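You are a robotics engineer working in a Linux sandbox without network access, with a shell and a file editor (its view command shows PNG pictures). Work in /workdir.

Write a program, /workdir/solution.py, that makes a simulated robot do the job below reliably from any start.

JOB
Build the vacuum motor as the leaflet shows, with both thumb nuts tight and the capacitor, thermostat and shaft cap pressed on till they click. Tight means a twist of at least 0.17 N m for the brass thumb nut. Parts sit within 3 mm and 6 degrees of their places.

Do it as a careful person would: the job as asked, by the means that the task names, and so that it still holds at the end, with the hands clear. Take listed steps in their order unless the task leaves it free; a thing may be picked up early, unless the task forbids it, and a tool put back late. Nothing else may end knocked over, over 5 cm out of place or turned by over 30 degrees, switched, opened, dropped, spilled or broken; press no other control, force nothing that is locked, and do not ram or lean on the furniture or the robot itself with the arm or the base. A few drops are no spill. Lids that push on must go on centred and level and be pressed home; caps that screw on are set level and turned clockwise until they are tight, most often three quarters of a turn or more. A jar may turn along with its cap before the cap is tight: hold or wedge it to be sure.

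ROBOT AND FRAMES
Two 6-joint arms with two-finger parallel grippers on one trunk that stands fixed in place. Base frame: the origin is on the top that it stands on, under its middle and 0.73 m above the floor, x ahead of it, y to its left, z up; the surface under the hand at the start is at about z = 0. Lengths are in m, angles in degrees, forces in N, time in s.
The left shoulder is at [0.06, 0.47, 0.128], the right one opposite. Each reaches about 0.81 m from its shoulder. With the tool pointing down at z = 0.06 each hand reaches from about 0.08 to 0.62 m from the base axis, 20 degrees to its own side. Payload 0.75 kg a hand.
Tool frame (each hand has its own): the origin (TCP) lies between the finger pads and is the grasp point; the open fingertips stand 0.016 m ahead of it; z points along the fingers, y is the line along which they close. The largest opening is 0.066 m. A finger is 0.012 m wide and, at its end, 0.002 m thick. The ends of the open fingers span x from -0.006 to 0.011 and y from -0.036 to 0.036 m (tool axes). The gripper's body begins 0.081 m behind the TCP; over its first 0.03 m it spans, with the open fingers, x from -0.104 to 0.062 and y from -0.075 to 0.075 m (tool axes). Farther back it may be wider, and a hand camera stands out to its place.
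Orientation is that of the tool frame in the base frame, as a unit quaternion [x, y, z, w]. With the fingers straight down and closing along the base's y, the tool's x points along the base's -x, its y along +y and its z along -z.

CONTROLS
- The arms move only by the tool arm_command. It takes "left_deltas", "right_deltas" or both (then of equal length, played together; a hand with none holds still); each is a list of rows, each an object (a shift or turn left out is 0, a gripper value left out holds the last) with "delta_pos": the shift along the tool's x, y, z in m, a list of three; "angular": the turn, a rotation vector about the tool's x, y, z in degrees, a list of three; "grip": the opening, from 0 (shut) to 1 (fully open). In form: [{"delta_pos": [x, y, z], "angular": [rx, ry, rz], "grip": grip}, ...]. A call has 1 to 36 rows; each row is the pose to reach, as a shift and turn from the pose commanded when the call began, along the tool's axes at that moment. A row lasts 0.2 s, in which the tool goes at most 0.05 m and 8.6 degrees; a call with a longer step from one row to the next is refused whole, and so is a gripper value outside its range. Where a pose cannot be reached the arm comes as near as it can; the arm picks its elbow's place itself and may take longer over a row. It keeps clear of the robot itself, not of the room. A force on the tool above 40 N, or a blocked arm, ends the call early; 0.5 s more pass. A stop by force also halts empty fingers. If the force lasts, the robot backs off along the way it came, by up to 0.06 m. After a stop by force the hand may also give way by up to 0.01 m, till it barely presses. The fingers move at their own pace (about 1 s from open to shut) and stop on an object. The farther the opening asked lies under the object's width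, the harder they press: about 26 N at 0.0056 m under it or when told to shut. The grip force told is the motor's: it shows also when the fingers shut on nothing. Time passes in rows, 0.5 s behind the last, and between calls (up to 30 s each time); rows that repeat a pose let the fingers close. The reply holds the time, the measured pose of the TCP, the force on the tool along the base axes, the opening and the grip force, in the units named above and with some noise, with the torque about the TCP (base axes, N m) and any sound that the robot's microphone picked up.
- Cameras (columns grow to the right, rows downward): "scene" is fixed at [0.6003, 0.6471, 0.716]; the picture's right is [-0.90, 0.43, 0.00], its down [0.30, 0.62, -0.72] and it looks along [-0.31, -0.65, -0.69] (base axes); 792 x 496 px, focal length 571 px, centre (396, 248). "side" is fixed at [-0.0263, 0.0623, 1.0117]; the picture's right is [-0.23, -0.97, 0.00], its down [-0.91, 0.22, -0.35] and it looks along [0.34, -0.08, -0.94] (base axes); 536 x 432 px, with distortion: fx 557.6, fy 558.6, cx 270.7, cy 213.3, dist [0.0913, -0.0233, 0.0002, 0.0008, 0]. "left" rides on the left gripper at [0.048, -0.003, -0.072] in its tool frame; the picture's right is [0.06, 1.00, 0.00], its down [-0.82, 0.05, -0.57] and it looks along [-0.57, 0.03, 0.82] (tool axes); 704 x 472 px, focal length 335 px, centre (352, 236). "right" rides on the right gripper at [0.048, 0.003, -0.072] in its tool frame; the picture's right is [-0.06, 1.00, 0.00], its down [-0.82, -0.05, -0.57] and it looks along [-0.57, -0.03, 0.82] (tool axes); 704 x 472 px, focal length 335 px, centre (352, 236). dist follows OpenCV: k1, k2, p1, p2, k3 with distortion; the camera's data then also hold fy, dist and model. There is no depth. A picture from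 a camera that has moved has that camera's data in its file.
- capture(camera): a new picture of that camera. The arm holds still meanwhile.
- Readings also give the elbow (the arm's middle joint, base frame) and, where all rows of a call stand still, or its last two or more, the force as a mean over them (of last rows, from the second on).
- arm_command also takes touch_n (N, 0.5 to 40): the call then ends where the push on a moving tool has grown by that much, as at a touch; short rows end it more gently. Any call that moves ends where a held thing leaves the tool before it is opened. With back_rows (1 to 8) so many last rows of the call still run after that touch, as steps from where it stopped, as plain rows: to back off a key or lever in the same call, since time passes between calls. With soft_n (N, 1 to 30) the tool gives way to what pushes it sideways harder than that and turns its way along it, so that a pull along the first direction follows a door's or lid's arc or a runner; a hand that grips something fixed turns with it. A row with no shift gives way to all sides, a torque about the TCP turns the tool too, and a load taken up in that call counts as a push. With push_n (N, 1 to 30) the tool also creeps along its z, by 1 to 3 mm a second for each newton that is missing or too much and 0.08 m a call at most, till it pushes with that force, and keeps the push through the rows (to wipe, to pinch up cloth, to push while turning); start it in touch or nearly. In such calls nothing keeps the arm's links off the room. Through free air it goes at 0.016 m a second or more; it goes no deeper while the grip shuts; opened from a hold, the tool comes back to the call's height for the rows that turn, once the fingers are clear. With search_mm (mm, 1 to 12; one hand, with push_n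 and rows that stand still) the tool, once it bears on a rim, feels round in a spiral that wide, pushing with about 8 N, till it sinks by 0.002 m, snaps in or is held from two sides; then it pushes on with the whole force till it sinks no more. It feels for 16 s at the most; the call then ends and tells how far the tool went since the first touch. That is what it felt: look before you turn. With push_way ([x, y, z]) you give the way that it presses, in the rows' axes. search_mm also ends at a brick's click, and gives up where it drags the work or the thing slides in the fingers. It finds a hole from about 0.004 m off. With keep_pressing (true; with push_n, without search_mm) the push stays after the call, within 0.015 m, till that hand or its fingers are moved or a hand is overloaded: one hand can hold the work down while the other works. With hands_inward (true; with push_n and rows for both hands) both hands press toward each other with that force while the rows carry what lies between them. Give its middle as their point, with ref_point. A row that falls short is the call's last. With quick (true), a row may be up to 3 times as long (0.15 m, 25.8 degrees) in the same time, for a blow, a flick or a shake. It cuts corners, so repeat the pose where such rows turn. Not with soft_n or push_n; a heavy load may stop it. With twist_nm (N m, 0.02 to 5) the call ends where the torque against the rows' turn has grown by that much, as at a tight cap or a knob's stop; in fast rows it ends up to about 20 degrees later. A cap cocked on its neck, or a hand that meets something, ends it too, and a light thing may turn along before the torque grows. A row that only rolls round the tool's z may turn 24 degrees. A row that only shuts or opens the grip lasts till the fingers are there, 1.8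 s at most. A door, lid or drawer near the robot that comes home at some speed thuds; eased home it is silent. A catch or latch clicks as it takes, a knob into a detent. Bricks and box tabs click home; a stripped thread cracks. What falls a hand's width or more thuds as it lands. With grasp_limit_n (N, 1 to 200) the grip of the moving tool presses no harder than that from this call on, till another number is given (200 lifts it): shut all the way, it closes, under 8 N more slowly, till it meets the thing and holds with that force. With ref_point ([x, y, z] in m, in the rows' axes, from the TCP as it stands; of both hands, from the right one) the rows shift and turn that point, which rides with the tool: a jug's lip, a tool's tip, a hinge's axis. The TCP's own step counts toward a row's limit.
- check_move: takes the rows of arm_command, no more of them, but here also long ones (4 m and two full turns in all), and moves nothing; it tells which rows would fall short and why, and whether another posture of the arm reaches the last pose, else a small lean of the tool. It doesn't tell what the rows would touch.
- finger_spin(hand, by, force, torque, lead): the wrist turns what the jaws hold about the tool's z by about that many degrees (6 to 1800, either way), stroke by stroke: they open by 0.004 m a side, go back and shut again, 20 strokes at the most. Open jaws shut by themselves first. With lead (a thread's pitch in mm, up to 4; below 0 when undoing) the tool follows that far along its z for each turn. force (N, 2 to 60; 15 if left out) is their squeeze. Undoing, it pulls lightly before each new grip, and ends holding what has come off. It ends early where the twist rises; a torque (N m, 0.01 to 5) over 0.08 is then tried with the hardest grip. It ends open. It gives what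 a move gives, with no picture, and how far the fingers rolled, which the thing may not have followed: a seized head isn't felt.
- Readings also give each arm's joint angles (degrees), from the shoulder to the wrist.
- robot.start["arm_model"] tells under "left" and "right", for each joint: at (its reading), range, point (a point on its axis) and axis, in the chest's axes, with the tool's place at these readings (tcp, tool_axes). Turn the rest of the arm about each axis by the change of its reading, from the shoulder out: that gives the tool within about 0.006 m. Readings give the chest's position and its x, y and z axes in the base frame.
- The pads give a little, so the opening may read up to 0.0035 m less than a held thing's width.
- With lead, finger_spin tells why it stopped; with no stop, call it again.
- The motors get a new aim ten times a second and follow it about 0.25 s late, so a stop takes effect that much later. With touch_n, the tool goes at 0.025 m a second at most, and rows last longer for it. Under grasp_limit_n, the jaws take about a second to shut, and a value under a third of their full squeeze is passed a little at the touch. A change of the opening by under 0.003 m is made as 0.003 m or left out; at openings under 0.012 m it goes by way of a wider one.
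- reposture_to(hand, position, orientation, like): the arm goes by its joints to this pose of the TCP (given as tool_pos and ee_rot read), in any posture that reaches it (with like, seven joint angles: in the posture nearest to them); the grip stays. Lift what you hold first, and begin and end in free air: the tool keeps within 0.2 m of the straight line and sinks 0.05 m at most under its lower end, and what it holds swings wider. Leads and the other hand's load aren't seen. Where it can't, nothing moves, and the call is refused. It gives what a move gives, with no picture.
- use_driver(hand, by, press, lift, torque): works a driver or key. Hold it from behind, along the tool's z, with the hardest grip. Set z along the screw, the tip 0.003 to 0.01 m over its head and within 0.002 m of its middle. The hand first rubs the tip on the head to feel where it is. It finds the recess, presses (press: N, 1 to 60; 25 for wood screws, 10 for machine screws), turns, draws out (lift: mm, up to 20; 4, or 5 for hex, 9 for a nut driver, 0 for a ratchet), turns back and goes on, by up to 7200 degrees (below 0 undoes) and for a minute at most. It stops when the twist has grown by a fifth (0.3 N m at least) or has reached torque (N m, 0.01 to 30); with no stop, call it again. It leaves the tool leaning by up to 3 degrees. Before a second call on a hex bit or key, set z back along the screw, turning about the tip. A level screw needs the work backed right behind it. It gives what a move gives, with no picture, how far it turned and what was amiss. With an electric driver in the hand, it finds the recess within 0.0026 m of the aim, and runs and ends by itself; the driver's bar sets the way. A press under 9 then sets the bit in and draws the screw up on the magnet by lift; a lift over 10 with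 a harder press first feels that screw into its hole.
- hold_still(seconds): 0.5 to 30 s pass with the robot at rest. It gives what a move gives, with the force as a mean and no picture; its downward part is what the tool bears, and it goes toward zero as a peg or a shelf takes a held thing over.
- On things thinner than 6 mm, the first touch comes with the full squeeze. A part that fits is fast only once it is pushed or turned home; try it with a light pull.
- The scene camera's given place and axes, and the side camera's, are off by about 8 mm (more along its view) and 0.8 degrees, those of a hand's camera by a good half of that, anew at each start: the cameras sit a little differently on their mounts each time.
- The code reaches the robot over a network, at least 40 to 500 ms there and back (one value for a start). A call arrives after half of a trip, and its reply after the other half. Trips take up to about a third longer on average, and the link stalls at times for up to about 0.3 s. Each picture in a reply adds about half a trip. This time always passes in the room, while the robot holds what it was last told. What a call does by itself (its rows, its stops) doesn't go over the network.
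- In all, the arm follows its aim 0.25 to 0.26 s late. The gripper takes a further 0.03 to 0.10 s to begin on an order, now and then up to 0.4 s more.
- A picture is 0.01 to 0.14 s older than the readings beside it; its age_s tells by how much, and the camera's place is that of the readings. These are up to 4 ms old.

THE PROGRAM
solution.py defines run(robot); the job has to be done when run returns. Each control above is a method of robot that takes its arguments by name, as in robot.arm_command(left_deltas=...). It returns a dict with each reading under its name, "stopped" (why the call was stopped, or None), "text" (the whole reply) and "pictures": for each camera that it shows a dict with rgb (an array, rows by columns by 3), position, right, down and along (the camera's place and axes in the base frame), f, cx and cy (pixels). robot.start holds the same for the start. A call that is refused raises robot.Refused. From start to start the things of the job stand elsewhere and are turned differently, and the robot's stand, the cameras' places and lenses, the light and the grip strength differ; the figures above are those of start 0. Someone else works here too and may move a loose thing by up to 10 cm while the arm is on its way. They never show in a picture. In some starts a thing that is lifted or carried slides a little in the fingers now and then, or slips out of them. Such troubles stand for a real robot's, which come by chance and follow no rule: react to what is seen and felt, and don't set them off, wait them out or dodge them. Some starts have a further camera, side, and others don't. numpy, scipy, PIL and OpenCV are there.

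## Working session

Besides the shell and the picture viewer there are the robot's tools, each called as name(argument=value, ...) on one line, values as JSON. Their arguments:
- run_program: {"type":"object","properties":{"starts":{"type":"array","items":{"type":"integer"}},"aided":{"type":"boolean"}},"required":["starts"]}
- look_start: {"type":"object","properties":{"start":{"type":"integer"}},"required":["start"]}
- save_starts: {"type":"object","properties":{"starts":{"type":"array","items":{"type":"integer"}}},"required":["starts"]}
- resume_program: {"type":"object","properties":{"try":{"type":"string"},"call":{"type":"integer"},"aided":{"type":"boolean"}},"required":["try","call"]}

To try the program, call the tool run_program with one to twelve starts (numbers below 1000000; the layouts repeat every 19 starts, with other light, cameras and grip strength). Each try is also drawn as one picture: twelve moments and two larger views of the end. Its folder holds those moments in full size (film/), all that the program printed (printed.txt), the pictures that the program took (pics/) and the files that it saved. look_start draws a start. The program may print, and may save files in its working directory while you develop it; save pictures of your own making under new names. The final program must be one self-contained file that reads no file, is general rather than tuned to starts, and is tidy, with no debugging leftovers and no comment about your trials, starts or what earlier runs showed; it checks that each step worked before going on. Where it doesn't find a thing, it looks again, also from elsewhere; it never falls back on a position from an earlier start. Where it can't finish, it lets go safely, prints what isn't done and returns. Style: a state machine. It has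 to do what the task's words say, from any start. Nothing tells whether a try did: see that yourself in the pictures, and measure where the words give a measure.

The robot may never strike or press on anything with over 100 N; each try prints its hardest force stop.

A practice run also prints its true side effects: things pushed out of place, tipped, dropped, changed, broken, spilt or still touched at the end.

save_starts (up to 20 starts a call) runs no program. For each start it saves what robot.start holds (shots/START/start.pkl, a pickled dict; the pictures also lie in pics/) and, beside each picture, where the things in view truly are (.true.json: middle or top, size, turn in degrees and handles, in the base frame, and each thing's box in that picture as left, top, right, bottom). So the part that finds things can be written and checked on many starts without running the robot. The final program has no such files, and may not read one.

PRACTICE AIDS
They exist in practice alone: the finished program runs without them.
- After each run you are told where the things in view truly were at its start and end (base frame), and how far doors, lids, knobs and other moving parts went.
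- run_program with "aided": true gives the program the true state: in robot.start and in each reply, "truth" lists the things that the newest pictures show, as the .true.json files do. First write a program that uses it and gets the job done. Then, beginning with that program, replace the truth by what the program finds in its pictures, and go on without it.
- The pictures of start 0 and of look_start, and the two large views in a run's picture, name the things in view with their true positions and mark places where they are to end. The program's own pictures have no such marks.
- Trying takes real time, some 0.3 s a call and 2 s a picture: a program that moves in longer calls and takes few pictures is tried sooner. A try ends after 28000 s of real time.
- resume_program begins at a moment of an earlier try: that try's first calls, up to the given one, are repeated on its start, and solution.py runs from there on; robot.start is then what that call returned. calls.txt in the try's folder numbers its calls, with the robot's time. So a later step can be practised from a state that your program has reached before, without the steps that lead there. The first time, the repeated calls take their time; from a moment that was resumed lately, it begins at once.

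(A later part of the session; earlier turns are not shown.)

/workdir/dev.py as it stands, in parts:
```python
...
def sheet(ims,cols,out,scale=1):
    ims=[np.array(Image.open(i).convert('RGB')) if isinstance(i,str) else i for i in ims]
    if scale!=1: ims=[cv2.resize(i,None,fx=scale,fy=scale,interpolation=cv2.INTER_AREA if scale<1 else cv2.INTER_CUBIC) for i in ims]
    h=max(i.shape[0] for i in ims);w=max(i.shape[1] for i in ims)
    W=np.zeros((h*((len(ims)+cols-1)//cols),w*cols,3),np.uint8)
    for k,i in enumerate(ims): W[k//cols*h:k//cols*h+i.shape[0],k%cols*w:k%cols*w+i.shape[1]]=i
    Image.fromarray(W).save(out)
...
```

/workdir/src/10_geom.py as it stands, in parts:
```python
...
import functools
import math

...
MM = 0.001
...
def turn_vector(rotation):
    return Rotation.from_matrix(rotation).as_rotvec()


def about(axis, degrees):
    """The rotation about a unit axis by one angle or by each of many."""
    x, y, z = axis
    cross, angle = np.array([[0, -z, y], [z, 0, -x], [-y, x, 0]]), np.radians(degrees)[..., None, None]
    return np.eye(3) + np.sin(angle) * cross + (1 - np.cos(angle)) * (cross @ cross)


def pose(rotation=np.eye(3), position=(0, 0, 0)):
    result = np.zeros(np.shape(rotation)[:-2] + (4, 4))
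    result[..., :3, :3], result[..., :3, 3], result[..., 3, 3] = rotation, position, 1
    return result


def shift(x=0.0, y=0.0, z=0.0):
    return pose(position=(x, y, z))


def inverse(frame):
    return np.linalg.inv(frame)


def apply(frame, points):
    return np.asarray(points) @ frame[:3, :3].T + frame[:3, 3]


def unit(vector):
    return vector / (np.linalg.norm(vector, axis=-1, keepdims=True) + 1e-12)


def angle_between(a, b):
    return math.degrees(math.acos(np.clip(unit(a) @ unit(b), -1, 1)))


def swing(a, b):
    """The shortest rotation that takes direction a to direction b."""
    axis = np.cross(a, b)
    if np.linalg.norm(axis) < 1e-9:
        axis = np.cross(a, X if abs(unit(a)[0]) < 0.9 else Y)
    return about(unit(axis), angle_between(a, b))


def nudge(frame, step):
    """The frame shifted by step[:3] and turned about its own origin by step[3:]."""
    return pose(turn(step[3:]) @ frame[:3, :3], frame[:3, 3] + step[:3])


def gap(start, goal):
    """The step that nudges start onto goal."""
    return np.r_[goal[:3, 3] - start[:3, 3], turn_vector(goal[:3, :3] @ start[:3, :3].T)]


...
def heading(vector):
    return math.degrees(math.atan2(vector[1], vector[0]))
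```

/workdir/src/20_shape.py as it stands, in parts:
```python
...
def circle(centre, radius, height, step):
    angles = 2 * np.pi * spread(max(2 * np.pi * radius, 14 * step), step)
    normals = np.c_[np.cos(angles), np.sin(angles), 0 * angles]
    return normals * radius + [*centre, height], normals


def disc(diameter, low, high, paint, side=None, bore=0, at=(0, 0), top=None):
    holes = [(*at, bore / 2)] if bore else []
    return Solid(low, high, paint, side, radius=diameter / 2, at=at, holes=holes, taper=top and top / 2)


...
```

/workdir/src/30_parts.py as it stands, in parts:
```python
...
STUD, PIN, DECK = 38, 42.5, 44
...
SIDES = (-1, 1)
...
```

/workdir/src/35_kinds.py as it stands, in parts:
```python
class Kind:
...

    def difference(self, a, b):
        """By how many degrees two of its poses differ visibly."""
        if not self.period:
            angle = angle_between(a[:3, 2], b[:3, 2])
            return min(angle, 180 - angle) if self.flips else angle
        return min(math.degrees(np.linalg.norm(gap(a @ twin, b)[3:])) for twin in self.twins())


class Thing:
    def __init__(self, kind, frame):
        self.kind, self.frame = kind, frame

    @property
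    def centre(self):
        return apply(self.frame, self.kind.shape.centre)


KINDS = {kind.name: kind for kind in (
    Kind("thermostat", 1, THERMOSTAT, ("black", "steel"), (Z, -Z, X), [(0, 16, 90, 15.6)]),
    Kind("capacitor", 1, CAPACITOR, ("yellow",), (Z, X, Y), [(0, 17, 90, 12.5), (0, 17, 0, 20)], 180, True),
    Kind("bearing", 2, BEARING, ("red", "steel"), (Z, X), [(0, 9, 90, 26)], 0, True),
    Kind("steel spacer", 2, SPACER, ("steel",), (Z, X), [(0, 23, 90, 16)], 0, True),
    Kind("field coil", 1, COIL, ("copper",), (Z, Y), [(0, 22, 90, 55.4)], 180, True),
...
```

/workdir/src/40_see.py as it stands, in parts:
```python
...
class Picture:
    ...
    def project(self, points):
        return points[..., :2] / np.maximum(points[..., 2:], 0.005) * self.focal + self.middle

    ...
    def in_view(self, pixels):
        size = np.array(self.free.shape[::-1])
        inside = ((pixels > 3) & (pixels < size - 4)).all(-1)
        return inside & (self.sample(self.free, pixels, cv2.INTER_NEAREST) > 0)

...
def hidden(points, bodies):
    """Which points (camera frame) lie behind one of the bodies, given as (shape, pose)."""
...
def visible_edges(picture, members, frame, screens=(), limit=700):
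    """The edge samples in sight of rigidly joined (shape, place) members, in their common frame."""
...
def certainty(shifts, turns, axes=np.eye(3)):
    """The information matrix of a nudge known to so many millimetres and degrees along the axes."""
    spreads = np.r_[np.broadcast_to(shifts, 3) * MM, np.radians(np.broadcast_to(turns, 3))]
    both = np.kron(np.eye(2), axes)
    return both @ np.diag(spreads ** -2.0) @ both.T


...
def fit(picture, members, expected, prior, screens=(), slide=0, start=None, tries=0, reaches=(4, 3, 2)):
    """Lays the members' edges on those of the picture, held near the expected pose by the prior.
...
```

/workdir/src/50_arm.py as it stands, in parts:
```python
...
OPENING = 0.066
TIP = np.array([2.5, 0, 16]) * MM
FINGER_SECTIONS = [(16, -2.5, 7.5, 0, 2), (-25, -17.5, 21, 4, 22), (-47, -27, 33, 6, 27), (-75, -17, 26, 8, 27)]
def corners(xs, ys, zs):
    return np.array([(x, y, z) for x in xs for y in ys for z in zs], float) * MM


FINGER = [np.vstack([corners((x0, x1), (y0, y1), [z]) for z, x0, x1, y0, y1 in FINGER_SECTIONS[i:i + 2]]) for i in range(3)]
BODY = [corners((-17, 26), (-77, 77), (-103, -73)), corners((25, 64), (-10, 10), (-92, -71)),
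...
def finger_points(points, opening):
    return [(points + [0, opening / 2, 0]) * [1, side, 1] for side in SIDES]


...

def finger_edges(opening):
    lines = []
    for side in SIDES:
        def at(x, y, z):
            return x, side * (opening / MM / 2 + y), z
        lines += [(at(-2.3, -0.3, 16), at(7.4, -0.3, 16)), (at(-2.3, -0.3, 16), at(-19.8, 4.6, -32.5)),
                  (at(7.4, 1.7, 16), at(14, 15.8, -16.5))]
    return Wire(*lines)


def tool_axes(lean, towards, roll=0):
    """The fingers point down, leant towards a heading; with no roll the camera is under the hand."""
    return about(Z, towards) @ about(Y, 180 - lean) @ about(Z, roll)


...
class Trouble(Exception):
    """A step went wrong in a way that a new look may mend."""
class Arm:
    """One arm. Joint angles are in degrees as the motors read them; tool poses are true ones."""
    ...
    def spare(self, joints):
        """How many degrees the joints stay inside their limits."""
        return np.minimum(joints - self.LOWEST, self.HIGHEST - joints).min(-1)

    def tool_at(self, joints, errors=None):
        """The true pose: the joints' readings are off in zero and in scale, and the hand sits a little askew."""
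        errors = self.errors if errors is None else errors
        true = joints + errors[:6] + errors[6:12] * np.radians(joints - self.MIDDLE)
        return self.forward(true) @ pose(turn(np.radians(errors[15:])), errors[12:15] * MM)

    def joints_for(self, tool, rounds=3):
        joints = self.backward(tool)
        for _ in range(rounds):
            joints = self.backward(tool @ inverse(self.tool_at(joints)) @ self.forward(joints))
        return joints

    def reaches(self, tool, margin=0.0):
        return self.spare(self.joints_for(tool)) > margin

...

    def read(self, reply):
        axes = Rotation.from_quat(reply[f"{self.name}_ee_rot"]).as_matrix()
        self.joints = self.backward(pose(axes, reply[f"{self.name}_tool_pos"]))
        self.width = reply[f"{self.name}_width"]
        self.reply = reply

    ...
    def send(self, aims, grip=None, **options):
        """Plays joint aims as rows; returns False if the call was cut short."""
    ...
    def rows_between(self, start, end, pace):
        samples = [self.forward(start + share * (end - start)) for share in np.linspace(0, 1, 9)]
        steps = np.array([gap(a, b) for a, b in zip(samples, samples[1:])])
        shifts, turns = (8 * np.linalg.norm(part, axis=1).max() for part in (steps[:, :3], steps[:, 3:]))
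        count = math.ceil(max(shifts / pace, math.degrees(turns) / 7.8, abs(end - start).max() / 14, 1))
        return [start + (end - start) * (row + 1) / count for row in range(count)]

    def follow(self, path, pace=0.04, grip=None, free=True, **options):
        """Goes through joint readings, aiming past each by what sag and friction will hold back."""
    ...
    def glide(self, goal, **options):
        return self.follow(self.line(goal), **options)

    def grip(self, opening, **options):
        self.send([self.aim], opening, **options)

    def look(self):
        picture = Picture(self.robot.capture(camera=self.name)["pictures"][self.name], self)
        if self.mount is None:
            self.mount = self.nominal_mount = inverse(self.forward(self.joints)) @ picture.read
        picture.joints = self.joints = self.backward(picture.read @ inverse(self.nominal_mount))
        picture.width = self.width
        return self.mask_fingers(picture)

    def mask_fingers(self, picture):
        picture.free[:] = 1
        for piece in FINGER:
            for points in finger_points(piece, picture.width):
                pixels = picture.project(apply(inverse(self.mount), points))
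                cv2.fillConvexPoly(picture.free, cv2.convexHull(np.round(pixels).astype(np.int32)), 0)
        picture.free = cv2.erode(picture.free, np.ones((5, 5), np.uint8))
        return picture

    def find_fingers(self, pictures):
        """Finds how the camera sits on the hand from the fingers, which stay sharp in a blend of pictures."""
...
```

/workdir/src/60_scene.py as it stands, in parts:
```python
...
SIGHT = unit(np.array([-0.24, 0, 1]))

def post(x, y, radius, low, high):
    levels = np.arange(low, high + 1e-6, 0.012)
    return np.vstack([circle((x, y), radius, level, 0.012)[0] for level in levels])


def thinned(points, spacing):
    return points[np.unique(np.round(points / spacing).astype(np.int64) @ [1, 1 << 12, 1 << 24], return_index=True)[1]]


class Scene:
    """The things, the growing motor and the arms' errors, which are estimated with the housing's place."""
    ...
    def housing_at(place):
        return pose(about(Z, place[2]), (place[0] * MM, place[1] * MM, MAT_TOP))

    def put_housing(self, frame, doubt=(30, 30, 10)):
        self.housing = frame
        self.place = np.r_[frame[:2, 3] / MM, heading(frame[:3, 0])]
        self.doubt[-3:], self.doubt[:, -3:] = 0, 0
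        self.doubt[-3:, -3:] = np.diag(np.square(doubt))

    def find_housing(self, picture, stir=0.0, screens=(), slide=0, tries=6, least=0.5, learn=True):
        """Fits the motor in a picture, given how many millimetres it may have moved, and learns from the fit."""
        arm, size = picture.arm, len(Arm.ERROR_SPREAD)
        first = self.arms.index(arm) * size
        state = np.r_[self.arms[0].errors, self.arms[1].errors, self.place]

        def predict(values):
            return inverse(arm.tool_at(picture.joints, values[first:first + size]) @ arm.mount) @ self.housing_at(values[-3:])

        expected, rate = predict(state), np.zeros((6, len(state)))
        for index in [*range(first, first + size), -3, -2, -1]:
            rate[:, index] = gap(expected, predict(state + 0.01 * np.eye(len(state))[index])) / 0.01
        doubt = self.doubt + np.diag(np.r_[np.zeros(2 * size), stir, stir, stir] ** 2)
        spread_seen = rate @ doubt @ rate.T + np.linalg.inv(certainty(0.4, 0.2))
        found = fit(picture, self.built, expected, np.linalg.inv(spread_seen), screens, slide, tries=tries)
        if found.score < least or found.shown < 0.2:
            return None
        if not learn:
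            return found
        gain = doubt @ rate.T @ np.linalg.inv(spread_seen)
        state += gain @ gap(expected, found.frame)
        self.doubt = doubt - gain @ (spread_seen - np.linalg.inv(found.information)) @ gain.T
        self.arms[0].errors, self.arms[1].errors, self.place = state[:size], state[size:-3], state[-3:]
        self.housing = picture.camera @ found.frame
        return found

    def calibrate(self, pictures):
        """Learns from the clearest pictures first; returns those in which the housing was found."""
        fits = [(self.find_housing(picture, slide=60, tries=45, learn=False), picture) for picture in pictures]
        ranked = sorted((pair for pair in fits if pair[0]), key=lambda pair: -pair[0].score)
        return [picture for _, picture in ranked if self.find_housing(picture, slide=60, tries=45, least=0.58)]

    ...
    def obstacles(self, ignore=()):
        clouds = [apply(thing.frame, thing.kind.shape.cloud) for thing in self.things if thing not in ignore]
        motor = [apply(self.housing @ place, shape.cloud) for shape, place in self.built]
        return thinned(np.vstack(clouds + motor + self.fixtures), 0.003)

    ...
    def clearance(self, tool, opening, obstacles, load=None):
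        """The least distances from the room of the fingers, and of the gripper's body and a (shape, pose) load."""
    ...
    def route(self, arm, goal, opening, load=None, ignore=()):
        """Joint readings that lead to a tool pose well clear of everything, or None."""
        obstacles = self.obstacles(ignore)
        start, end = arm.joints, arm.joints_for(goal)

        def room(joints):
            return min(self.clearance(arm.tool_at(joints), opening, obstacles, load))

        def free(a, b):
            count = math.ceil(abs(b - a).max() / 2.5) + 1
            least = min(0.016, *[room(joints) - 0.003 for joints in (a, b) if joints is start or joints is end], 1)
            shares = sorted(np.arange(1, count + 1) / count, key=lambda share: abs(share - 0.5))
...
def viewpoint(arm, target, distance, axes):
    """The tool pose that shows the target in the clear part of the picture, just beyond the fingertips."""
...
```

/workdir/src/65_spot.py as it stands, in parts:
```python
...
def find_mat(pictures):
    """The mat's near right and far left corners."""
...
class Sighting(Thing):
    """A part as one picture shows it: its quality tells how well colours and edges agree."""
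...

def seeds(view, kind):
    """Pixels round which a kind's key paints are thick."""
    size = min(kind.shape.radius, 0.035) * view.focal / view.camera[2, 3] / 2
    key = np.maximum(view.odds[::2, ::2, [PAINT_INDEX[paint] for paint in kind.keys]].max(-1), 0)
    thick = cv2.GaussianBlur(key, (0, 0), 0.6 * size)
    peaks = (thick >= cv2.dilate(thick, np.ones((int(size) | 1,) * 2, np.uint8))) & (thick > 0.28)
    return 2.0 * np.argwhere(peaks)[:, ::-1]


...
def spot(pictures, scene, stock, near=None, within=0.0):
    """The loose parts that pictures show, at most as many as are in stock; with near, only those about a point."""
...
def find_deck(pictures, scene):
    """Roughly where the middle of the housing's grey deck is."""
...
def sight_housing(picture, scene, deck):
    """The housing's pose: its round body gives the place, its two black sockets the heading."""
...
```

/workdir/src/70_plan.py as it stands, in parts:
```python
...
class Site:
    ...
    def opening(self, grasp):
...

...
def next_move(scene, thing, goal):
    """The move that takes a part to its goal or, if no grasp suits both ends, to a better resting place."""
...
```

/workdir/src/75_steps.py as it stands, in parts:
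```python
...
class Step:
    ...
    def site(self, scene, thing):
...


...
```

```bash
cd /workdir && python3 - <<'EOF'
p='src/40_see.py';s=open(p).read()
s+='''

def fit_and_learn(picture, members, predict, doubt, noise, **options):
    """One step of a Kalman filter: predict gives the members' pose for a change of the unknowns.

    Returns the fit, the change that it speaks for, and the doubt that is left.
    """
    expected = predict(np.zeros(len(doubt)))
    rate = np.array([gap(expected, predict(change)) for change in 1e-4 * np.eye(len(doubt))]).T / 1e-4
    unsure = rate @ doubt @ rate.T + noise(expected)
    found = fit(picture, members, expected, np.linalg.inv(unsure), **options)
    gain = doubt @ rate.T @ np.linalg.inv(unsure)
    return found, gain @ gap(expected, found.frame), doubt - gain @ (unsure - np.linalg.inv(found.information)) @ gain.T


def variance(shifts, turns, axes=np.eye(3)):
    return np.linalg.inv(certainty(shifts, turns, axes))
'''
open(p,'w').write(s)

p='src/20_shape.py';s=open(p).read()
s+='''

class Hull:
    """The convex body round some points."""

    def __init__(self, points):
        self.points, self.planes = points, np.unique(ConvexHull(points).equations.round(6), axis=0)
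        self.centre = points.mean(0)
        self.radius = np.linalg.norm(points - self.centre, axis=1).max() + MM
        grid = np.mgrid[tuple(slice(low, high, 0.009) for low, high in zip(points.min(0), points.max(0)))].reshape(3, -1)
        self.cloud = np.vstack([points, grid.T[abs(self.distances(grid) + 0.004) < 0.006]])

    def distances(self, columns):
        return (self.planes[:, :3] @ columns + self.planes[:, 3:]).max(0)

    def hides(self, points, eye):
        slope = self.planes[:, :3] @ (eye - points).T + 1e-12
        hit = (0.7 * MM - self.planes[:, :3] @ points.T - self.planes[:, 3:]) / slope
        return np.where(slope < 0, hit, 0).max(0) < np.where(slope > 0, hit, 1).min(0)
'''
open(p,'w').write(s)

p='src/50_arm.py';s=open(p).read()
a=s.index('FINGER = [');b=s.index('def finger_edges')
s=s[:a]+'''FINGER = [Hull(np.vstack([corners((x0, x1), (y0, y1), [z]) for z, x0, x1, y0, y1 in FINGER_SECTIONS[i:i + 2]])) for i in range(3)]
WHOLE_FINGER = Hull(np.vstack([piece.points for piece in FINGER]))
BODY = [Hull(points) for points in (
    corners((-17, 26), (-77, 77), (-103, -73)), corners((25, 64), (-10, 10), (-92, -71)),
    corners((-36, 28), (-28, 28), (-150, -80)), corners((-36, 36), (-36, 36), (-235, -150)),
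    np.vstack([corners([x], (-27, 27), [z]) for x, z in
               ((-98, -101), (-114, -130), (-70, -148), (-52, -116), (-30, -115), (-30, -140))]))]


def fingers_at(opening):
    """The pieces of both fingers, each with its place in the tool frame."""
    return [(piece, np.diag([1, side, 1, 1]) @ shift(y=opening / 2)) for piece in FINGER for side in SIDES]


def hand_at(tool, opening):
    return [(piece, tool @ place) for piece, place in fingers_at(opening)] + [(piece, tool) for piece in BODY]


@functools.lru_cache(maxsize=64)
def hand_corners(opening):
    return np.vstack([apply(place, piece.points) for piece, place in fingers_at(opening)]), np.vstack([piece.points for piece in BODY])


def hand_distances(points, tool, opening):
    """How far the nearest of the points lie from the fingers and from the body of a hand at that pose."""
    x, y, z = local = tool[:3, :3].T @ (points - tool[:3, 3]).T
    low, high = (z < 0.04) & (abs(x) < 0.05) & (abs(y) < opening / 2 + 0.045), (z < -0.04) & (abs(y) < 0.11) & (x < 0.1)
    fingers = WHOLE_FINGER.distances(np.array([x[low], abs(y[low]) - opening / 2, z[low]])).min(initial=0.04)
    local = local[:, high]
    return np.array([fingers, min(piece.distances(local).min(initial=0.04) for piece in BODY)])


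'''+s[b:]
s=s.replace('''        for piece in FINGER:
            for points in finger_points(piece, picture.width):
                pixels = picture.project(apply(inverse(self.mount), points))
                cv2.fillConvexPoly(picture.free, cv2.convexHull(np.round(pixels).astype(np.int32)), 0)
''','''        for piece, place in fingers_at(picture.width):
            pixels = picture.project(apply(inverse(self.mount) @ place, piece.points))
            cv2.fillConvexPoly(picture.free, cv2.convexHull(np.round(pixels).astype(np.int32)), 0)
''')
s=s.replace('''    def read(self, reply):''','''    def cloud(self, tool=None):
        """Points on the hand and the forearm."""
        tool = self.tool if tool is None else tool
        waist, shoulder = self.joints_for(tool)[:2]
        elbow = self.shoulder + self.lengths[0] * (about(Z, waist) @ about(Y, shoulder + self.bend))[:, 2]
        wrist = tool[:3, 3] - self.lengths[2] * tool[:3, 2]
        forearm = apply(pose(swing(Z, elbow - wrist), wrist), post(0, 0, 0.04, 0, self.lengths[1]))
        return np.vstack([apply(place, piece.cloud) for piece, place in hand_at(tool, self.width)] + [forearm])

    def read(self, reply):''')
s=s.replace('''    def grip(self, opening, **options):''','''    def home_in(self, goal, tolerance, tries=5):
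        """Corrects the pose until the fingertips read within the tolerance of where they should be."""
        for _ in range(tries):
            if np.linalg.norm(apply(self.tool, TIP) - apply(goal, TIP)) < tolerance:
                break
            self.follow([self.joints_for(goal)])

    def relax(self):
        """Stops pressing."""
        self.last_way = np.zeros(6)
        self.send(self.rows_between(self.aim, self.joints + self.sag, 0.02))

    def grip(self, opening, **options):''')
open(p,'w').write(s)

p='src/60_scene.py';s=open(p).read()
a=s.index('def post(');b=s.index('def thinned')
post=s[a:b];s=s[:a]+s[b:]
a=s.index('    def find_housing');b=s.index('    def calibrate')
s=s[:a]+'''    def find_housing(self, picture, stir=0.0, least=0.5, learn=True, **options):
        """Fits the motor in a picture, given how many millimetres it may have moved, and learns from the fit."""
        arm, size = picture.arm, len(Arm.ERROR_SPREAD)
        first = self.arms.index(arm) * size
        state = np.r_[self.arms[0].errors, self.arms[1].errors, self.place]

        def predict(change):
            values = state + change
            return inverse(arm.tool_at(picture.joints, values[first:first + size]) @ arm.mount) @ self.housing_at(values[-3:])

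        doubt = self.doubt + np.diag(np.r_[np.zeros(2 * size), stir, stir, stir] ** 2)
        found, change, doubt = fit_and_learn(picture, self.built, predict, doubt, lambda _: variance(0.4, 0.2), **options)
        if found.score < least or found.shown < 0.2:
            return None
        if learn:
            self.arms[0].errors, self.arms[1].errors, self.place = np.split(state + change, [size, 2 * size])
            self.doubt, self.housing = doubt, self.housing_at(self.place)
        return found

'''+s[b:]
s=s.replace('''        motor = [apply(self.housing @ place, shape.cloud) for shape, place in self.built]
''','''        motor = [apply(self.housing @ place, shape.cloud) for shape, place in self.built if self.housing is not None]
''')
s=s.replace('''        obstacles = self.obstacles(ignore)
        start, end''','''        obstacles = np.vstack([self.obstacles(ignore), self.other(arm).cloud()])
        start, end''')
s=s.replace('''    def put_housing''','''    def other(self, arm):
        return self.arms[arm is self.arms[0]]

    def put_housing''')
open(p,'w').write(s)
p='src/20_shape.py';s=open(p).read()
s=s.replace('def disc(',post+'def disc(',1)
open(p,'w').write(s)
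EOF
cat > src/80_track.py <<'EOF'


# ---------------------------------------------------------------- following a held part

def sight_noise(frame):
    """How far a good fit may be off: little across the line of sight, more along it."""
    distance = np.linalg.norm(frame[:3, 3])
    return variance(np.array([0.6, 0.6, 6]) * distance, 0.3, swing(Z, frame[:3, 3]))


class Carry:
    """A part in the fingers, and where its goal lies as the arm that holds it reckons.

    The unknowns are three poses: the part's in the hand, the goal's, and that of the other hand's camera.
    """

    def __init__(self, scene, move):
        self.scene, self.arm, self.kind, self.grasp = scene, move.arm, move.source.kind, move.grasp
        self.held, self.goal, self.eye = inverse(move.grasp.frame), np.eye(4), np.eye(4)
        self.members = []
        self.doubt = np.zeros((18, 18))
        self.loosen(2.0, 4.0)

    @property
    def part(self):
        return self.arm.tool @ self.held

    def loosen(self, slide, swivel):
        """Allows for the part having slid and swivelled between the pads."""
        lever = np.eye(6)
        lever[:3, 3:] = np.cross(self.held[:3, 3] - TIP + 0.004 * Z, np.eye(3))
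        self.doubt[:6, :6] += lever @ variance(np.array([1, 0.15, 1]) * slide, np.array([0.3, 1, 0.3]) * swivel) @ lever.T

    def aim_at(self, place):
        """Takes a place on the housing as the goal."""
        self.goal = self.scene.housing @ place
        self.members = [(shape, inverse(place) @ seat) for shape, seat in self.scene.built]
        self.doubt[6:], self.doubt[:, 6:] = 0, 0
        self.doubt[6:12, 6:12] = variance(3, 1)

    def drift(self, millimetres):
        """Allows for the housing having been pushed, and for the arm not having moved quite as it read."""
        self.doubt[6:12, 6:12] += variance(millimetres, 0.3 * millimetres)

    def measure(self, picture, of_part, least=0.4, **options):
        """Fits the part or the motor in a picture and learns from that; returns the fit if it is good."""
        tool, own = self.arm.tool, picture.arm is self.arm

        def predict(change, of_part=of_part):
            camera = tool @ self.arm.mount if own else nudge(self.eye, change[12:])
            return inverse(camera) @ (tool @ nudge(self.held, change[:6]) if of_part else nudge(self.goal, change[6:12]))

        part, motor = predict(np.zeros(18), True), predict(np.zeros(18), False)
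        screens = [(shape, motor @ seat) for shape, seat in self.members] if of_part else [(self.kind.shape, part)]
        screens += [] if own else hand_at(part @ inverse(self.held), self.grasp.width)
        members = [(self.kind.shape, np.eye(4))] if of_part else self.members
        found, change, doubt = fit_and_learn(picture, members, predict, self.doubt, sight_noise, screens=screens, **options)
        if found.score < least or found.shown < 0.15:
            return None
        self.held, self.goal, self.eye = (nudge(*pair) for pair in zip((self.held, self.goal, self.eye), change.reshape(3, 6)))
        self.doubt = doubt
        return found

    def watch(self, picture, **options):
        """Learns from a picture of either hand; returns the fits of the motor and of the part."""
        if picture.arm is not self.arm:
            self.eye = self.goal @ inverse(self.goal_as_known) @ picture.camera
            self.doubt[12:], self.doubt[:, 12:] = 0, 0
            self.doubt[12:, 12:] = variance(4, 1)
        return self.measure(picture, False, **options), self.measure(picture, True, **options)

    @property
    def goal_as_known(self):
        return self.scene.housing @ inverse(self.members[0][1])

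    def tool_for(self, frame):
        """The tool pose that brings the part to a pose, with the least turn if the part is round."""
        if not self.kind.period:
            frame = pose(swing(self.part[:3, 2], frame[:3, 2]) @ self.part[:3, :3], frame[:3, 3])
        return frame @ inverse(self.held)

    def offset(self):
        """The part's pose as seen from its goal."""
        return inverse(self.goal) @ self.part


def lookout(scene, arm, target, blockers, obstacles, unlike=()):
    """Tool poses from which the arm's camera has a free view of some points, the best first.

    blockers are (shape, pose) bodies that may hide them; unlike are lines of sight that are known already.
    """
    middle, options = target.mean(0), []
    for distance, lean, aside in itertools.product((0.17, 0.2, 0.24), (20, 35, 48), range(-60, 61, 20)):
        tool = viewpoint(arm, middle, distance, tool_axes(lean, heading(middle - arm.shoulder) + aside))
        joints = arm.joints_for(tool)
        if arm.spare(joints) > 2 and min(scene.clearance(tool, OPENING, obstacles)) > 0.02:
            to_camera, line = inverse(tool @ arm.mount), tool[:3, :3] @ SIGHT
            covered = hidden(apply(to_camera, target), [(shape, to_camera @ frame) for shape, frame in blockers]).mean()
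            likeness = max([(unit(line[:2]) @ unit(known[:2])) ** 2 for known in unlike], default=0)
            options.append((2 * covered + likeness + 5 * distance + abs(aside) / 150 + abs(lean - 40) / 60, tool))
    return [tool for _, tool in sorted(options, key=lambda option: option[0])]
EOF
sed -i 's/^import math/import itertools\nimport math/' src/10_geom.py
cat > src/90_job.py <<'EOF'


# ---------------------------------------------------------------- the job

SURVEY = [(0.24, 0.42, 0.22, -10), (0.37, 0.40, 0.22, -5), (0.37, 0.22, 0.235, 3), (0.33, 0.07, 0.235, 7),
          (0.22, 0.05, 0.235, 0), (0.12, 0.07, 0.23, 0), (0.11, 0.24, 0.22, -5), (0.24, 0.24, 0.225, -10)]
HOUSING_VIEWS = [(0.28, 12, 0, 0), (0.25, 22, 0, 85), (0.25, 28, 50, 0), (0.34, 42, 0, 0), (0.25, 28, -50, 0),
                 (0.25, 22, 0, -85), (0.23, 32, 0, -150)]


class Job:
    """The state machine: each state is a method that returns the next one."""

    def __init__(self, robot):
        self.robot = robot
        self.arms = [Arm(robot, name) for name in ("left", "right")]
        self.scene = Scene(self.arms)
        self.todo = list(STEPS)
        self.thing = self.move = self.carry = None

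    def run(self, state):
        while state:
            state = state()

    @property
    def step(self):
        return self.todo[0]

    def go(self, arm, tool, opening=OPENING):
        """Takes a hand, with what it holds, through free air to a pose; returns False if there is no way."""
        carry = self.carry if self.carry and self.carry.arm is arm else None
        load = carry and (carry.kind.shape, carry.held)
        path = self.scene.route(arm, tool, carry.grasp.width if carry else max(opening, arm.width), load)
        if path is None:
            return False
        if not arm.follow(path, 0.03 if carry else 0.04, None if carry else opening):
            raise Trouble("the arm was stopped on its way")
        return True

    def park(self, arm):
        home = pose(tool_axes(0, 0), (0.25, arm.side * 0.42, 0.25))
        if np.linalg.norm(gap(arm.tool, home)[:3]) > 0.03 and not self.go(arm, home):
            raise Trouble("there is no way to the resting place")

    def tour(self, arm):
        return [arm.look() for x, y, z, lean in SURVEY if self.go(arm, pose(tool_axes(lean, 0), (x, arm.side * y, z)))]

    def stock(self):
        return {kind: sum(step.kind is kind for step in self.todo) if kind.grips else 1 for kind in KINDS.values()}

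    # ------------------------------------------------------------ states

    def survey(self):
        """Looks over the bench with both hands, and learns the arms' errors from views of the housing."""
        scene, overview, close_ups = self.scene, [], []
        for arm in self.arms[::-1]:
            arm.follow([arm.joints_for(pose(tool_axes(10, -arm.side * 30), (0.28, arm.side * 0.3, 0.27)))])
            self.park(arm)
        for arm in self.arms:
            pictures = self.tour(arm)
            arm.find_fingers(pictures)
            overview += pictures
            deck = find_deck(overview, scene) if scene.housing is None else apply(scene.housing, DECK * MM * Z)
            for distance, lean, aside, roll in HOUSING_VIEWS:
                tool = viewpoint(arm, deck, distance, tool_axes(lean, heading(deck - arm.shoulder) + arm.side * aside, arm.side * roll))
                if arm.reaches(tool) and self.go(arm, tool):
                    close_ups.append(arm.look())
                    if scene.housing is None:
                        scene.put_housing(sight_housing(close_ups[-1], scene, deck))
            self.park(arm)
        if len(scene.calibrate(close_ups)) < 6:
            raise Trouble("the housing was not found")
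        scene.mat = find_mat(overview)
        scene.things = spot(overview, scene, self.stock())
        return self.choose

    def choose(self):
        """Picks the part for the next step and plans its next move."""
        if not self.todo:
            return None
        goal = apply(self.scene.housing @ self.step.place, np.zeros(3))
        things = [thing for thing in self.scene.things if thing.kind is self.step.kind]
        self.thing = min(things, key=lambda thing: np.linalg.norm(thing.centre - goal))
        return self.plan

    def plan(self):
        self.goal = self.step.site(self.scene, self.thing)
        self.move = next_move(self.scene, self.thing, self.goal)
        if self.move is None:
            raise Trouble("no grasp was found")
        return self.approach

    def approach(self):
        """Hovers over the part and looks again; plans anew if it lies otherwise than was thought."""
        scene, move, thing = self.scene, self.move, self.thing
        self.park(scene.other(move.arm))
        if not self.go(move.arm, shift(z=move.source.rise) @ move.start @ move.grasp.frame):
            raise Trouble("there is no way to the part")
        picture = move.arm.look()
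        seen = spot([picture], scene, {thing.kind: 1}, thing.centre, 0.02)
        if not seen:
            raise Trouble("the part is not where it was")
        self.thing = scene.things[scene.things.index(thing)] = sharpened(seen[0])
        start = thing.kind.nearest_twin(self.thing.frame, move.start)
        if np.linalg.norm(self.thing.centre - thing.centre) > 0.008 or np.linalg.norm(gap(start, move.start)[3:]) > 0.12:
            return self.plan
        move.start = start
        return self.grasp

    def grasp(self):
        move, arm = self.move, self.move.arm
        tool = move.start @ move.grasp.frame
        up = unit(Z - tool[2, 1] * tool[:3, 1])
        arm.glide(shift(*up * 0.025) @ tool, grip=move.source.opening(move.grasp))
        arm.glide(shift(*up * 0.004) @ tool, pace=0.01)
        arm.home_in(tool, 0.0008, 3)
        arm.grip(0)
        self.scene.things.remove(self.thing)
        self.carry = Carry(self.scene, move)
        arm.glide(shift(z=0.035) @ tool, pace=0.01)
        if not self.carry.measure(arm.look(), True, tries=12):
            raise Trouble("the part is not in the fingers")
        return self.bring if move.target is self.goal else self.put_down

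    def put_down(self):
        """Leaves the part where it can be taken with a better grasp."""
        move, carry, arm = self.move, self.carry, self.move.arm
        if not self.go(arm, shift(z=0.03) @ move.end @ move.grasp.frame):
            raise Trouble("there is no way to the resting place")
        carry.loosen(0.5, 2)
        carry.measure(arm.look(), True, tries=6)
        tool = carry.tool_for(move.end)
        arm.glide(shift(z=0.008) @ tool, pace=0.01)
        arm.glide(shift(z=-0.004) @ tool, pace=0.004, free=False)
        arm.relax()
        self.thing = Thing(carry.kind, carry.part)
        self.scene.things.append(self.thing)
        self.let_go(move.target.opening(move.grasp), move.target.rise)
        return self.plan

    def let_go(self, opening, rise):
        arm, self.carry = self.carry.arm, None
        arm.grip(opening)
        arm.glide(shift(z=rise) @ arm.tool, pace=0.015)

    def bring(self):
        """Holds the part over its place, and the other hand's camera beside it."""
        scene, move, carry, step = self.scene, self.move, self.carry, self.step
        arm, helper = move.arm, scene.other(move.arm)
        twin = shift(z=-step.drop) @ inverse(scene.housing) @ move.end
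        carry.aim_at(shift(z=step.gates[0]) @ twin)
        if not self.go(arm, shift(z=0.012) @ carry.goal @ move.grasp.frame):
            raise Trouble("there is no way to the motor")
        lowest = shift(z=-0.012 - step.gates[0]) @ arm.tool
        obstacles = np.vstack([scene.obstacles(), arm.cloud(), arm.cloud(lowest), apply(carry.part, carry.kind.shape.cloud)])
        blockers = hand_at(arm.tool, move.grasp.width) + [(shape, scene.housing @ seat) for shape, seat in scene.built]
        target = apply(carry.goal, post(0, 0, 0.008, 0.002, 0.015))
        views = lookout(scene, helper, target, blockers, obstacles, [target.mean(0) - (arm.tool @ arm.mount)[:3, 3]])
        if not any(self.go(helper, tool) for tool in views[:5]):
            raise Trouble("the other hand finds no view")
        return self.insert

    def insert(self):
        return None


def run(robot):
    job = Job(robot)
    job.run(job.survey)
EOF
python3 - <<'EOF'
p='/workdir/src/35_kinds.py';s=open(p).read()
a=s.index('    def difference');b=s.index('\n\nclass Thing')
s=s[:a]+'''    def nearest_twin(self, frame, other):
        """Of the poses that look like the frame, the one that is turned least from the other."""
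        twins = frame @ self.twins()
        twin = twins[np.argmax((twins[:, :3, :3] * other[:3, :3]).sum((1, 2)))]
        return twin if self.period else pose(swing(other[:3, 2], twin[:3, 2]) @ other[:3, :3], twin[:3, 3])

    def difference(self, a, b):
        """By how many degrees two of its poses differ visibly."""
        return math.degrees(np.linalg.norm(gap(self.nearest_twin(a, b), b)[3:]))
'''+s[b:]
open(p,'w').write(s)
p='/workdir/src/65_spot.py';s=open(p).read()
s=s.replace('''def seeds(view''','''def sharpened(sighting):
    """A sighting from close by, with its distance taken from its size in the picture."""
    view, shape = sighting.view, sighting.kind.shape
    to_camera, tilt = inverse(view.camera), 8 if sighting.slant else 1
    prior = certainty(3, (tilt, tilt, 5), to_camera[:3, :3])
    found = fit(view, [(shape, shift(*-shape.centre))], to_camera @ sighting.frame @ shift(*shape.centre), prior, tries=9)
    return Sighting(sighting.kind, view, found, sighting.slant)


def seeds(view''')
open(p,'w').write(s)
EOF
cat > harness.py <<'EOF'


# ======== DEV HARNESS
import pickle, io, os, time, traceback, json
np.set_printoptions(precision=1, suppress=True, linewidth=200)
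class Proxy:
    def __init__(s, r, n=0): s._r, s.n, s.t, s.start, s.Refused = r, n, 0, r.start, r.Refused
    def __getattr__(s, k):
        f = getattr(s._r, k)
        def call(**kw):
            s.n += 1; out = f(**kw); s.t = out.get('t', s.t); s.last = out
            if k != 'capture' and (out.get('stopped') or 'ound' in out['text']): LOG('  !', k, out.get('stopped'), out['text'][-220:].replace('\n', ' '))
            return out
        return call
def _shared():
    d = {}
    for k, v in list(globals().items()):
        if isinstance(v, (Shape, Hull)) or (isinstance(v, type) and k[0].isupper() and v.__module__ == Job.__module__): d['g:' + k] = v
    for k, v in KINDS.items(): d['k:' + k] = v
    for i, v in enumerate(STEPS): d[f's:{i}'] = v
    return d
def _new(cls): return cls.__new__(cls)
def snapshot(obj, path):
    ids = {id(v): k for k, v in _shared().items()}; ids[id(_new)] = 'new'
    class P(pickle.Pickler):
        def persistent_id(s, o):
            if isinstance(o, Proxy): return 'robot'
            if isinstance(o, Picture): return 'none'
            return ids.get(id(o))
        def reducer_override(s, o):
            if id(type(o)) in ids and not isinstance(o, BaseException):
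                st = dict(o.__dict__)
                if isinstance(o, Site): st.update(known={}, stances={})
                if isinstance(o, Arm): st['reply'] = {k: v for k, v in st['reply'].items() if k != 'pictures'}
                return _new, (type(o),), st
            return NotImplemented
    with open(path, 'wb') as f: P(f).dump(obj)
def unsnap(path, robot):
    d = {**_shared(), 'robot': robot, 'none': None, 'new': _new}
    class U(pickle.Unpickler):
        def persistent_load(s, k): return d[k]
    return U(open(path, 'rb')).load()
_log = []
def LOG(*a):
    with open('log.txt', 'a') as f: print(ROBOT.n, f'{ROBOT.t:.0f}s', *a, file=f)
def mm(v): return np.round(np.asarray(v) * 1e3, 1)
def show_pose(F): return f'{mm(F[:3,3])} {np.round(np.degrees(turn_vector(F[:3,:3])),1)}'
def draw(picture, bodies, name):
    k = 2; im = cv2.resize(picture.rgb, None, fx=k, fy=k, interpolation=cv2.INTER_CUBIC)
    for j, (mem, fr, scr) in enumerate(bodies):
        P, T = visible_edges(picture, mem, fr, scr, limit=1500); uv = picture.project(apply(fr, P))
        for u, v in (uv[picture.in_view(uv)] + .5) * k - .5:
            cv2.circle(im, (int(round(u * 16)), int(round(v * 16))), 11, [(255, 0, 255), (0, 255, 255)][j % 2], -1, cv2.LINE_AA, 4)
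    os.makedirs('dbg', exist_ok=True); cv2.imwrite(f'dbg/{name}.jpg', im[..., ::-1])
_fal = fit_and_learn; _drawn = [None, []]
def fit_and_learn(picture, members, predict, doubt, noise, **o):
    out = _fal(picture, members, predict, doubt, noise, **o)
    if len(doubt) < 30:
        if _drawn[0] is not picture: _drawn[:] = picture, []
        _drawn[1].append((members, out[0].frame, o.get('screens', ())))
        draw(picture, _drawn[1], f'{ROBOT.n:04d}_{picture.arm.name}')
        LOG(f'    fit {picture.arm.name[0]} n{len(members)} {out[0].score:.2f} shown {out[0].shown:.2f} d', mm(gap(predict(np.zeros(len(doubt))), out[0].frame)[:3]))
    return out
_sharp = sharpened
def sharpened(s):
    o = _sharp(s); draw(o.view, [([(o.kind.shape, np.eye(4))], inverse(o.view.camera) @ o.frame, ())], f'{ROBOT.n:04d}_{o.view.arm.name}')
    LOG(f'    seen {o.kind.name} q{o.quality:.2f} at', mm(o.centre), 'was', mm(s.centre), f'tilt {angle_between(o.frame[:3,2],Z):.0f}'); return o
def wrap_state(name):
    f = getattr(Job, name)
    def g(self):
        os.makedirs('snap', exist_ok=True); snapshot((self, name), f'snap/{ROBOT.n}.pkl') if not os.path.exists(f'snap/{ROBOT.n}.pkl') else None
        LOG(name.upper(), self.todo[0].kind.name if self.todo else '', f'cpu{time.process_time():.0f}')
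        if STOP(self, name): raise KeyboardInterrupt
        try: out = f(self)
        except Trouble as t: LOG('  TROUBLE', t); raise
        if name == 'plan' and self.move: mv = self.move; LOG('  move', mv.arm.name, 'lean', mv.grasp.lean, mv.grasp.grip, f'cost {mv.cost:.1f}', 'goal' if mv.target is self.goal else mm(mv.end[:3, 3]))
        return out
    g.__name__ = name; setattr(Job, name, g)
def STOP(job, name): return False
def PREP(job): pass
def run(robot):
    global ROBOT
    src = open('/workdir/src/90_job.py').read().split('--- states')[1]
    import re
    names = set(re.findall(r'def (\w+)\(self\):', src)) & (set(re.findall(r'self\.(\w+)\b(?!\()', open('/workdir/src/90_job.py').read())) | {'survey'})
    for name in names: wrap_state(name)
    try:
        if robot.start['t'] > 0.5:
            d, n = open('/workdir/resume.txt').read().split(); ROBOT = Proxy(robot, int(n))
            job, state = unsnap(f'/workdir/runs/{d}/snap/{n}.pkl', ROBOT)
        else:
            ROBOT = Proxy(robot); job, state = Job(ROBOT), 'survey'
        PREP(job)
        job.run(getattr(job, state))
    except KeyboardInterrupt: pass
    except Exception: LOG(traceback.format_exc()); print(traceback.format_exc()[-400:])
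    print('calls', ROBOT.n, 't', ROBOT.t)
EOF
cat > exp.py <<'EOF'
def insert(self):
    c=self.carry;a=c.arm;h=self.scene.other(a)
    for k in range(5):
        c.drift(.2)
        for w in (a,h):
            c.watch(w.look(),tries=9,slide=20 if k==0 else 0);LOG('  offset',show_pose(c.offset()))
        T=c.tool_for(c.goal@shift(z=.003))
        for i in range(4):
            a.follow([a.joints_for(T)]);LOG('    miss',mm(apply(a.tool,TIP)-apply(T,TIP)),np.round((a.joints-a.joints_for(T))*100))
Job.insert=insert
EOF
./build.sh harness.py exp.py && python3 -c "import solution" && cat runs/009_start11/calls.txt | head -5
```

```text
1873 solution.py
1 3.4 s arm_command
2 7.3 s arm_command
3 8.9 s arm_command
4 9.2 s capture
5 11.4 s arm_command
```

run_program(starts=[2])

```text
start 2: the program ran to its end; ended at 269 s after 122 calls; force stops 0; side effects: mo thermostat is still touched; picture: runs/010_start2/film.png
truly, at the start (base frame, m): motor housing middle [0.318, 0.085, 0.092], turned -90.0 degrees; ball bearing middle [0.28, 0.214, 0.018], turned -18.0 degrees; ball bearing middle [0.374, -0.283, 0.018], turned 163.0 degrees; long steel spacer middle [0.175, 0.339, 0.016], turned -57.0 degrees; short nylon spacer middle [0.258, -0.179, 0.022], turned 114.0 degrees; long steel spacer middle [0.233, 0.31, 0.028], turned 87.0 degrees; short nylon spacer middle [0.398, -0.225, 0.022], turned 7.0 degrees; field coil middle [0.365, 0.412, 0.03], turned -96.0 degrees; armature middle [0.359, -0.046, 0.031], turned -71.0 degrees; brush plate middle [0.458, 0.3, 0.029], turned -90.0 degrees; carbon brush middle [0.345, 0.279, 0.021], turned -30.0 degrees; carbon brush middle [0.428, -0.134, 0.021], turned -139.0 degrees; end bracket middle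 [0.471, 0.138, 0.019], turned -107.0 degrees; cooling fan middle [0.331, -0.159, 0.024], turned 30.0 degrees; brass thumb nut middle [0.225, -0.065, 0.023], turned -51.0 degrees; brass thumb nut middle [0.484, -0.182, 0.023], turned 90.0 degrees
truly, at the end (base frame, m): motor housing middle [0.318, 0.085, 0.092], turned -90.0 degrees; ball bearing middle [0.28, 0.214, 0.018], turned -18.0 degrees; ball bearing middle [0.374, -0.283, 0.018], turned 163.0 degrees; long steel spacer middle [0.175, 0.339, 0.016], turned -57.0 degrees; short nylon spacer middle [0.258, -0.179, 0.022], turned 114.0 degrees; long steel spacer middle [0.233, 0.31, 0.028], turned 87.0 degrees; short nylon spacer middle [0.398, -0.225, 0.022], turned 7.0 degrees; field coil middle [0.365, 0.412, 0.03], turned -96.0 degrees; armature middle [0.359, -0.046, 0.031], turned -71.0 degrees; brush plate middle [0.458, 0.3, 0.029], turned -90.0 degrees; carbon brush middle [0.345, 0.279, 0.021], turned -30.0 degrees; carbon brush middle [0.428, -0.134, 0.021], turned -139.0 degrees; end bracket middle [0.471, 0.138, 0.019], turned -107.0 degrees; cooling fan middle [0.331, -0.159, 0.024], turned 30.0 degrees; brass thumb nut middle [0.225, -0.065, 0.023], turned -51.0 degrees; brass thumb nut middle [0.484, -0.182, 0.023], turned 90.0 degrees
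calls 122 t 268.9
```

```bash
cd /workdir && cat runs/010_start2/log.txt; ls runs/010_start2/dbg runs/010_start2/snap; tail -3 runs/010_start2/calls.txt
```

```text
0 0s SURVEY thermostat cpu2
64 130s CHOOSE thermostat cpu59
64 130s PLAN thermostat cpu59
64 130s   move left lean 50 (0, 16, 90, 15.6) cost 3.9 [124.   0.   0.]
64 130s APPROACH thermostat cpu60
66 166s     seen thermostat q-1.12 at [186.1 253.4   7.1] was [186.1 253.4   7.1] tilt 90
66 166s GRASP thermostat cpu60
74 179s     fit l n1 0.65 shown 0.67 d [ 0.  -1.5  1. ]
74 179s PUT_DOWN thermostat cpu60
77 190s     fit l n1 0.75 shown 0.68 d [ 0.1 -0.1  0.5]
82 200s PLAN thermostat cpu61
82 200s   move left lean 10 (0, 16, 90, 15.6) cost 1.6 goal
82 200s APPROACH thermostat cpu61
84 208s     seen thermostat q-1.12 at [125.1  -3.3  10.8] was [125.1  -3.3  10.8] tilt 1
84 208s GRASP thermostat cpu61
90 217s     fit l n1 0.75 shown 0.54 d [ 0.   0.4 -0.7]
90 217s BRING thermostat cpu61
92 232s INSERT thermostat cpu62
93 232s     fit l n1 0.79 shown 0.60 d [-0.   0.8  0.1]
93 232s     fit l n1 0.67 shown 0.54 d [-0.   0.  -0.2]
93 232s   offset [ 0.9 -0.3 14.2] [-0.3 -0.5  0.1]
94 232s     fit r n1 0.69 shown 1.00 d [0.5 0.2 0.2]
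94 232s     fit r n1 0.74 shown 1.00 d [ 1.   1.5 -0. ]
94 232s   offset [ 0.1 -0.3 15.7] [-0.4 -0.6  0.2]
95 235s     miss [-0.1 -0.2 -0. ] [ -6.  13. -21.   9.  25.  -1.]
96 236s     miss [-0.   0.5 -0.6] [  2.  10.  -6.  -1.  18. -13.]
97 238s     miss [ 0.4  0.2 -1.1] [  5.   3.  17.  -0. -27.  18.]
98 239s     miss [-0.4 -0.2  1.6] [ -7.   7. -44.  -3.  63. -36.]
99 239s     fit l n1 0.80 shown 0.57 d [ 0.1  0.2 -0.6]
99 239s     fit l n1 0.60 shown 0.54 d [ 0.  -0.1  0.3]
99 239s   offset [-0.5 -0.3  4.6] [0.1 0.1 0.4]
100 239s     fit r n1 0.68 shown 1.00 d [0.4 0.3 0.1]
100 239s     fit r n1 0.62 shown 1.00 d [0.1 0.2 0.1]
100 239s   offset [-0.5 -0.3  4.7] [0.1 0.2 0.4]
101 242s     miss [ 0.9  0.4 -0.1] [10. -1.  4.  6. -9. 10.]
102 244s     miss [ 0.5  0.2 -0.1] [  4.   0.   2.   9.  -3. -42.]
103 245s     miss [-0.8 -0.4  0.2] [  2.   4. -13. -30.  16.  54.]
104 247s     miss [0.3 0.  0.3] [ -1.   4. -11.  10.  12.  24.]
105 247s     fit l n1 0.80 shown 0.57 d [-0.1  0.1 -0.5]
105 247s     fit l n1 0.63 shown 0.54 d [ 0.  -0.1  0.3]
105 247s   offset [0.2 0.1 3.7] [ 0.1 -0.   0.1]
106 247s     fit r n1 0.68 shown 1.00 d [-0.2  0.   0.2]
106 247s     fit r n1 0.58 shown 1.00 d [0.2 0.  0.2]
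106 247s   offset [0.1 0.1 3.8] [ 0.1 -0.   0.1]
107 250s     miss [ 1.1 -1.1  1. ] [  2.  -2. -13.  13. -20.  -2.]
108 251s     miss [-0.1  0.2  0.7] [  4.  -9.  -2. -11.  10.  11.]
109 252s     miss [ 0.1 -0.3  0.7] [ 2. -8. -1. -4. -6.  5.]
110 254s     miss [ 0.1  0.5 -1.8] [-0. 25. -4.  8. 11. -3.]
111 254s     fit l n1 0.80 shown 0.55 d [ 0.   0.1 -0.4]
111 254s     fit l n1 0.64 shown 0.54 d [ 0.  -0.1  0.2]
111 254s   offset [-0.3  0.3  1.1] [0.3 0.3 0. ]
112 254s     fit r n1 0.66 shown 1.00 d [-0.2 -0.2  0.3]
112 254s     fit r n1 0.52 shown 1.00 d [0.1 0.  0.1]
112 254s   offset [-0.3  0.3  1.2] [0.3 0.3 0. ]
113 257s     miss [ 0.2 -0.1 -1.8] [ 5. 25. -4. -7. -6.  0.]
114 259s     miss [-0.   0.1 -0.5] [ 4. 11. -9. -9. 13.  3.]
115 260s     miss [-0.   0.3  0.4] [  0.  -1.  -8.   2.  21. -14.]
116 262s     miss [ 0.7 -0.4  0.7] [ -0.  -7.  -1.  15. -13.   1.]
117 262s     fit l n1 0.80 shown 0.57 d [ 0.   0.1 -0.4]
117 262s     fit l n1 0.61 shown 0.54 d [ 0.  -0.1  0.2]
117 262s   offset [ 0.6 -0.2  3.7] [-0.  -0.2 -0.2]
118 262s     fit r n1 0.67 shown 1.00 d [ 0.  -0.1  0.4]
118 262s     fit r n1 0.50 shown 1.00 d [0.2 0.1 0.3]
118 262s   offset [ 0.5 -0.2  3.9] [-0.  -0.1 -0.2]
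119 265s     miss [-0.4  0.7 -1.2] [ -1.  -6.  34.   0. -26.  40.]
120 266s     miss [ 0.5 -0.4  1.5] [  6.  -3. -27.  -8.  23.  14.]
121 267s     miss [ 0.5 -1.   0.7] [ -3.  -6.  -2.   8. -26. -18.]
122 269s     miss [ 0.3 -0.9  0.3] [ -1.   4. -11.  -0. -11. -13.]
runs/010_start2/dbg:
0066_left.jpg
0074_left.jpg
0077_left.jpg
0084_left.jpg
0090_left.jpg
0093_left.jpg
0094_right.jpg
0099_left.jpg
0100_right.jpg
0105_left.jpg
0106_right.jpg
0111_left.jpg
0112_right.jpg
0117_left.jpg
0118_right.jpg

runs/010_start2/snap:
0.pkl
64.pkl
66.pkl
74.pkl
82.pkl
84.pkl
90.pkl
92.pkl
120 266.0 s arm_command
121 267.4 s arm_command
122 268.9 s arm_command
```

```bash
cd /workdir && cat > dbg.py <<'EOF'
# python3 dbg.py run cols scale n1 n2 ...
from dev import *
import sys
d=sorted(glob.glob(f'runs/{sys.argv[1]}*'))[0];ims=[]
for n in sys.argv[4:]:
    f=glob.glob(f'{d}/dbg/{int(n):04d}_*.jpg')
    if f: im=np.array(Image.open(f[0]).convert('RGB'))
    else: im=cv2.resize(np.array(Image.open(glob.glob(f'{d}/pics/{int(n):03d}_*.png')[0]).convert('RGB')),None,fx=2,fy=2)
    im=np.ascontiguousarray(im[:720,304:1104]);cv2.putText(im,n,(10,50),0,1.6,(255,255,0),3);ims.append(im)
sheet(ims,int(sys.argv[2]),'v/a.png',float(sys.argv[3]))
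EOF
python3 dbg.py 010 3 .62 66 74 84 90 105 106
```

```text
(no output)
```

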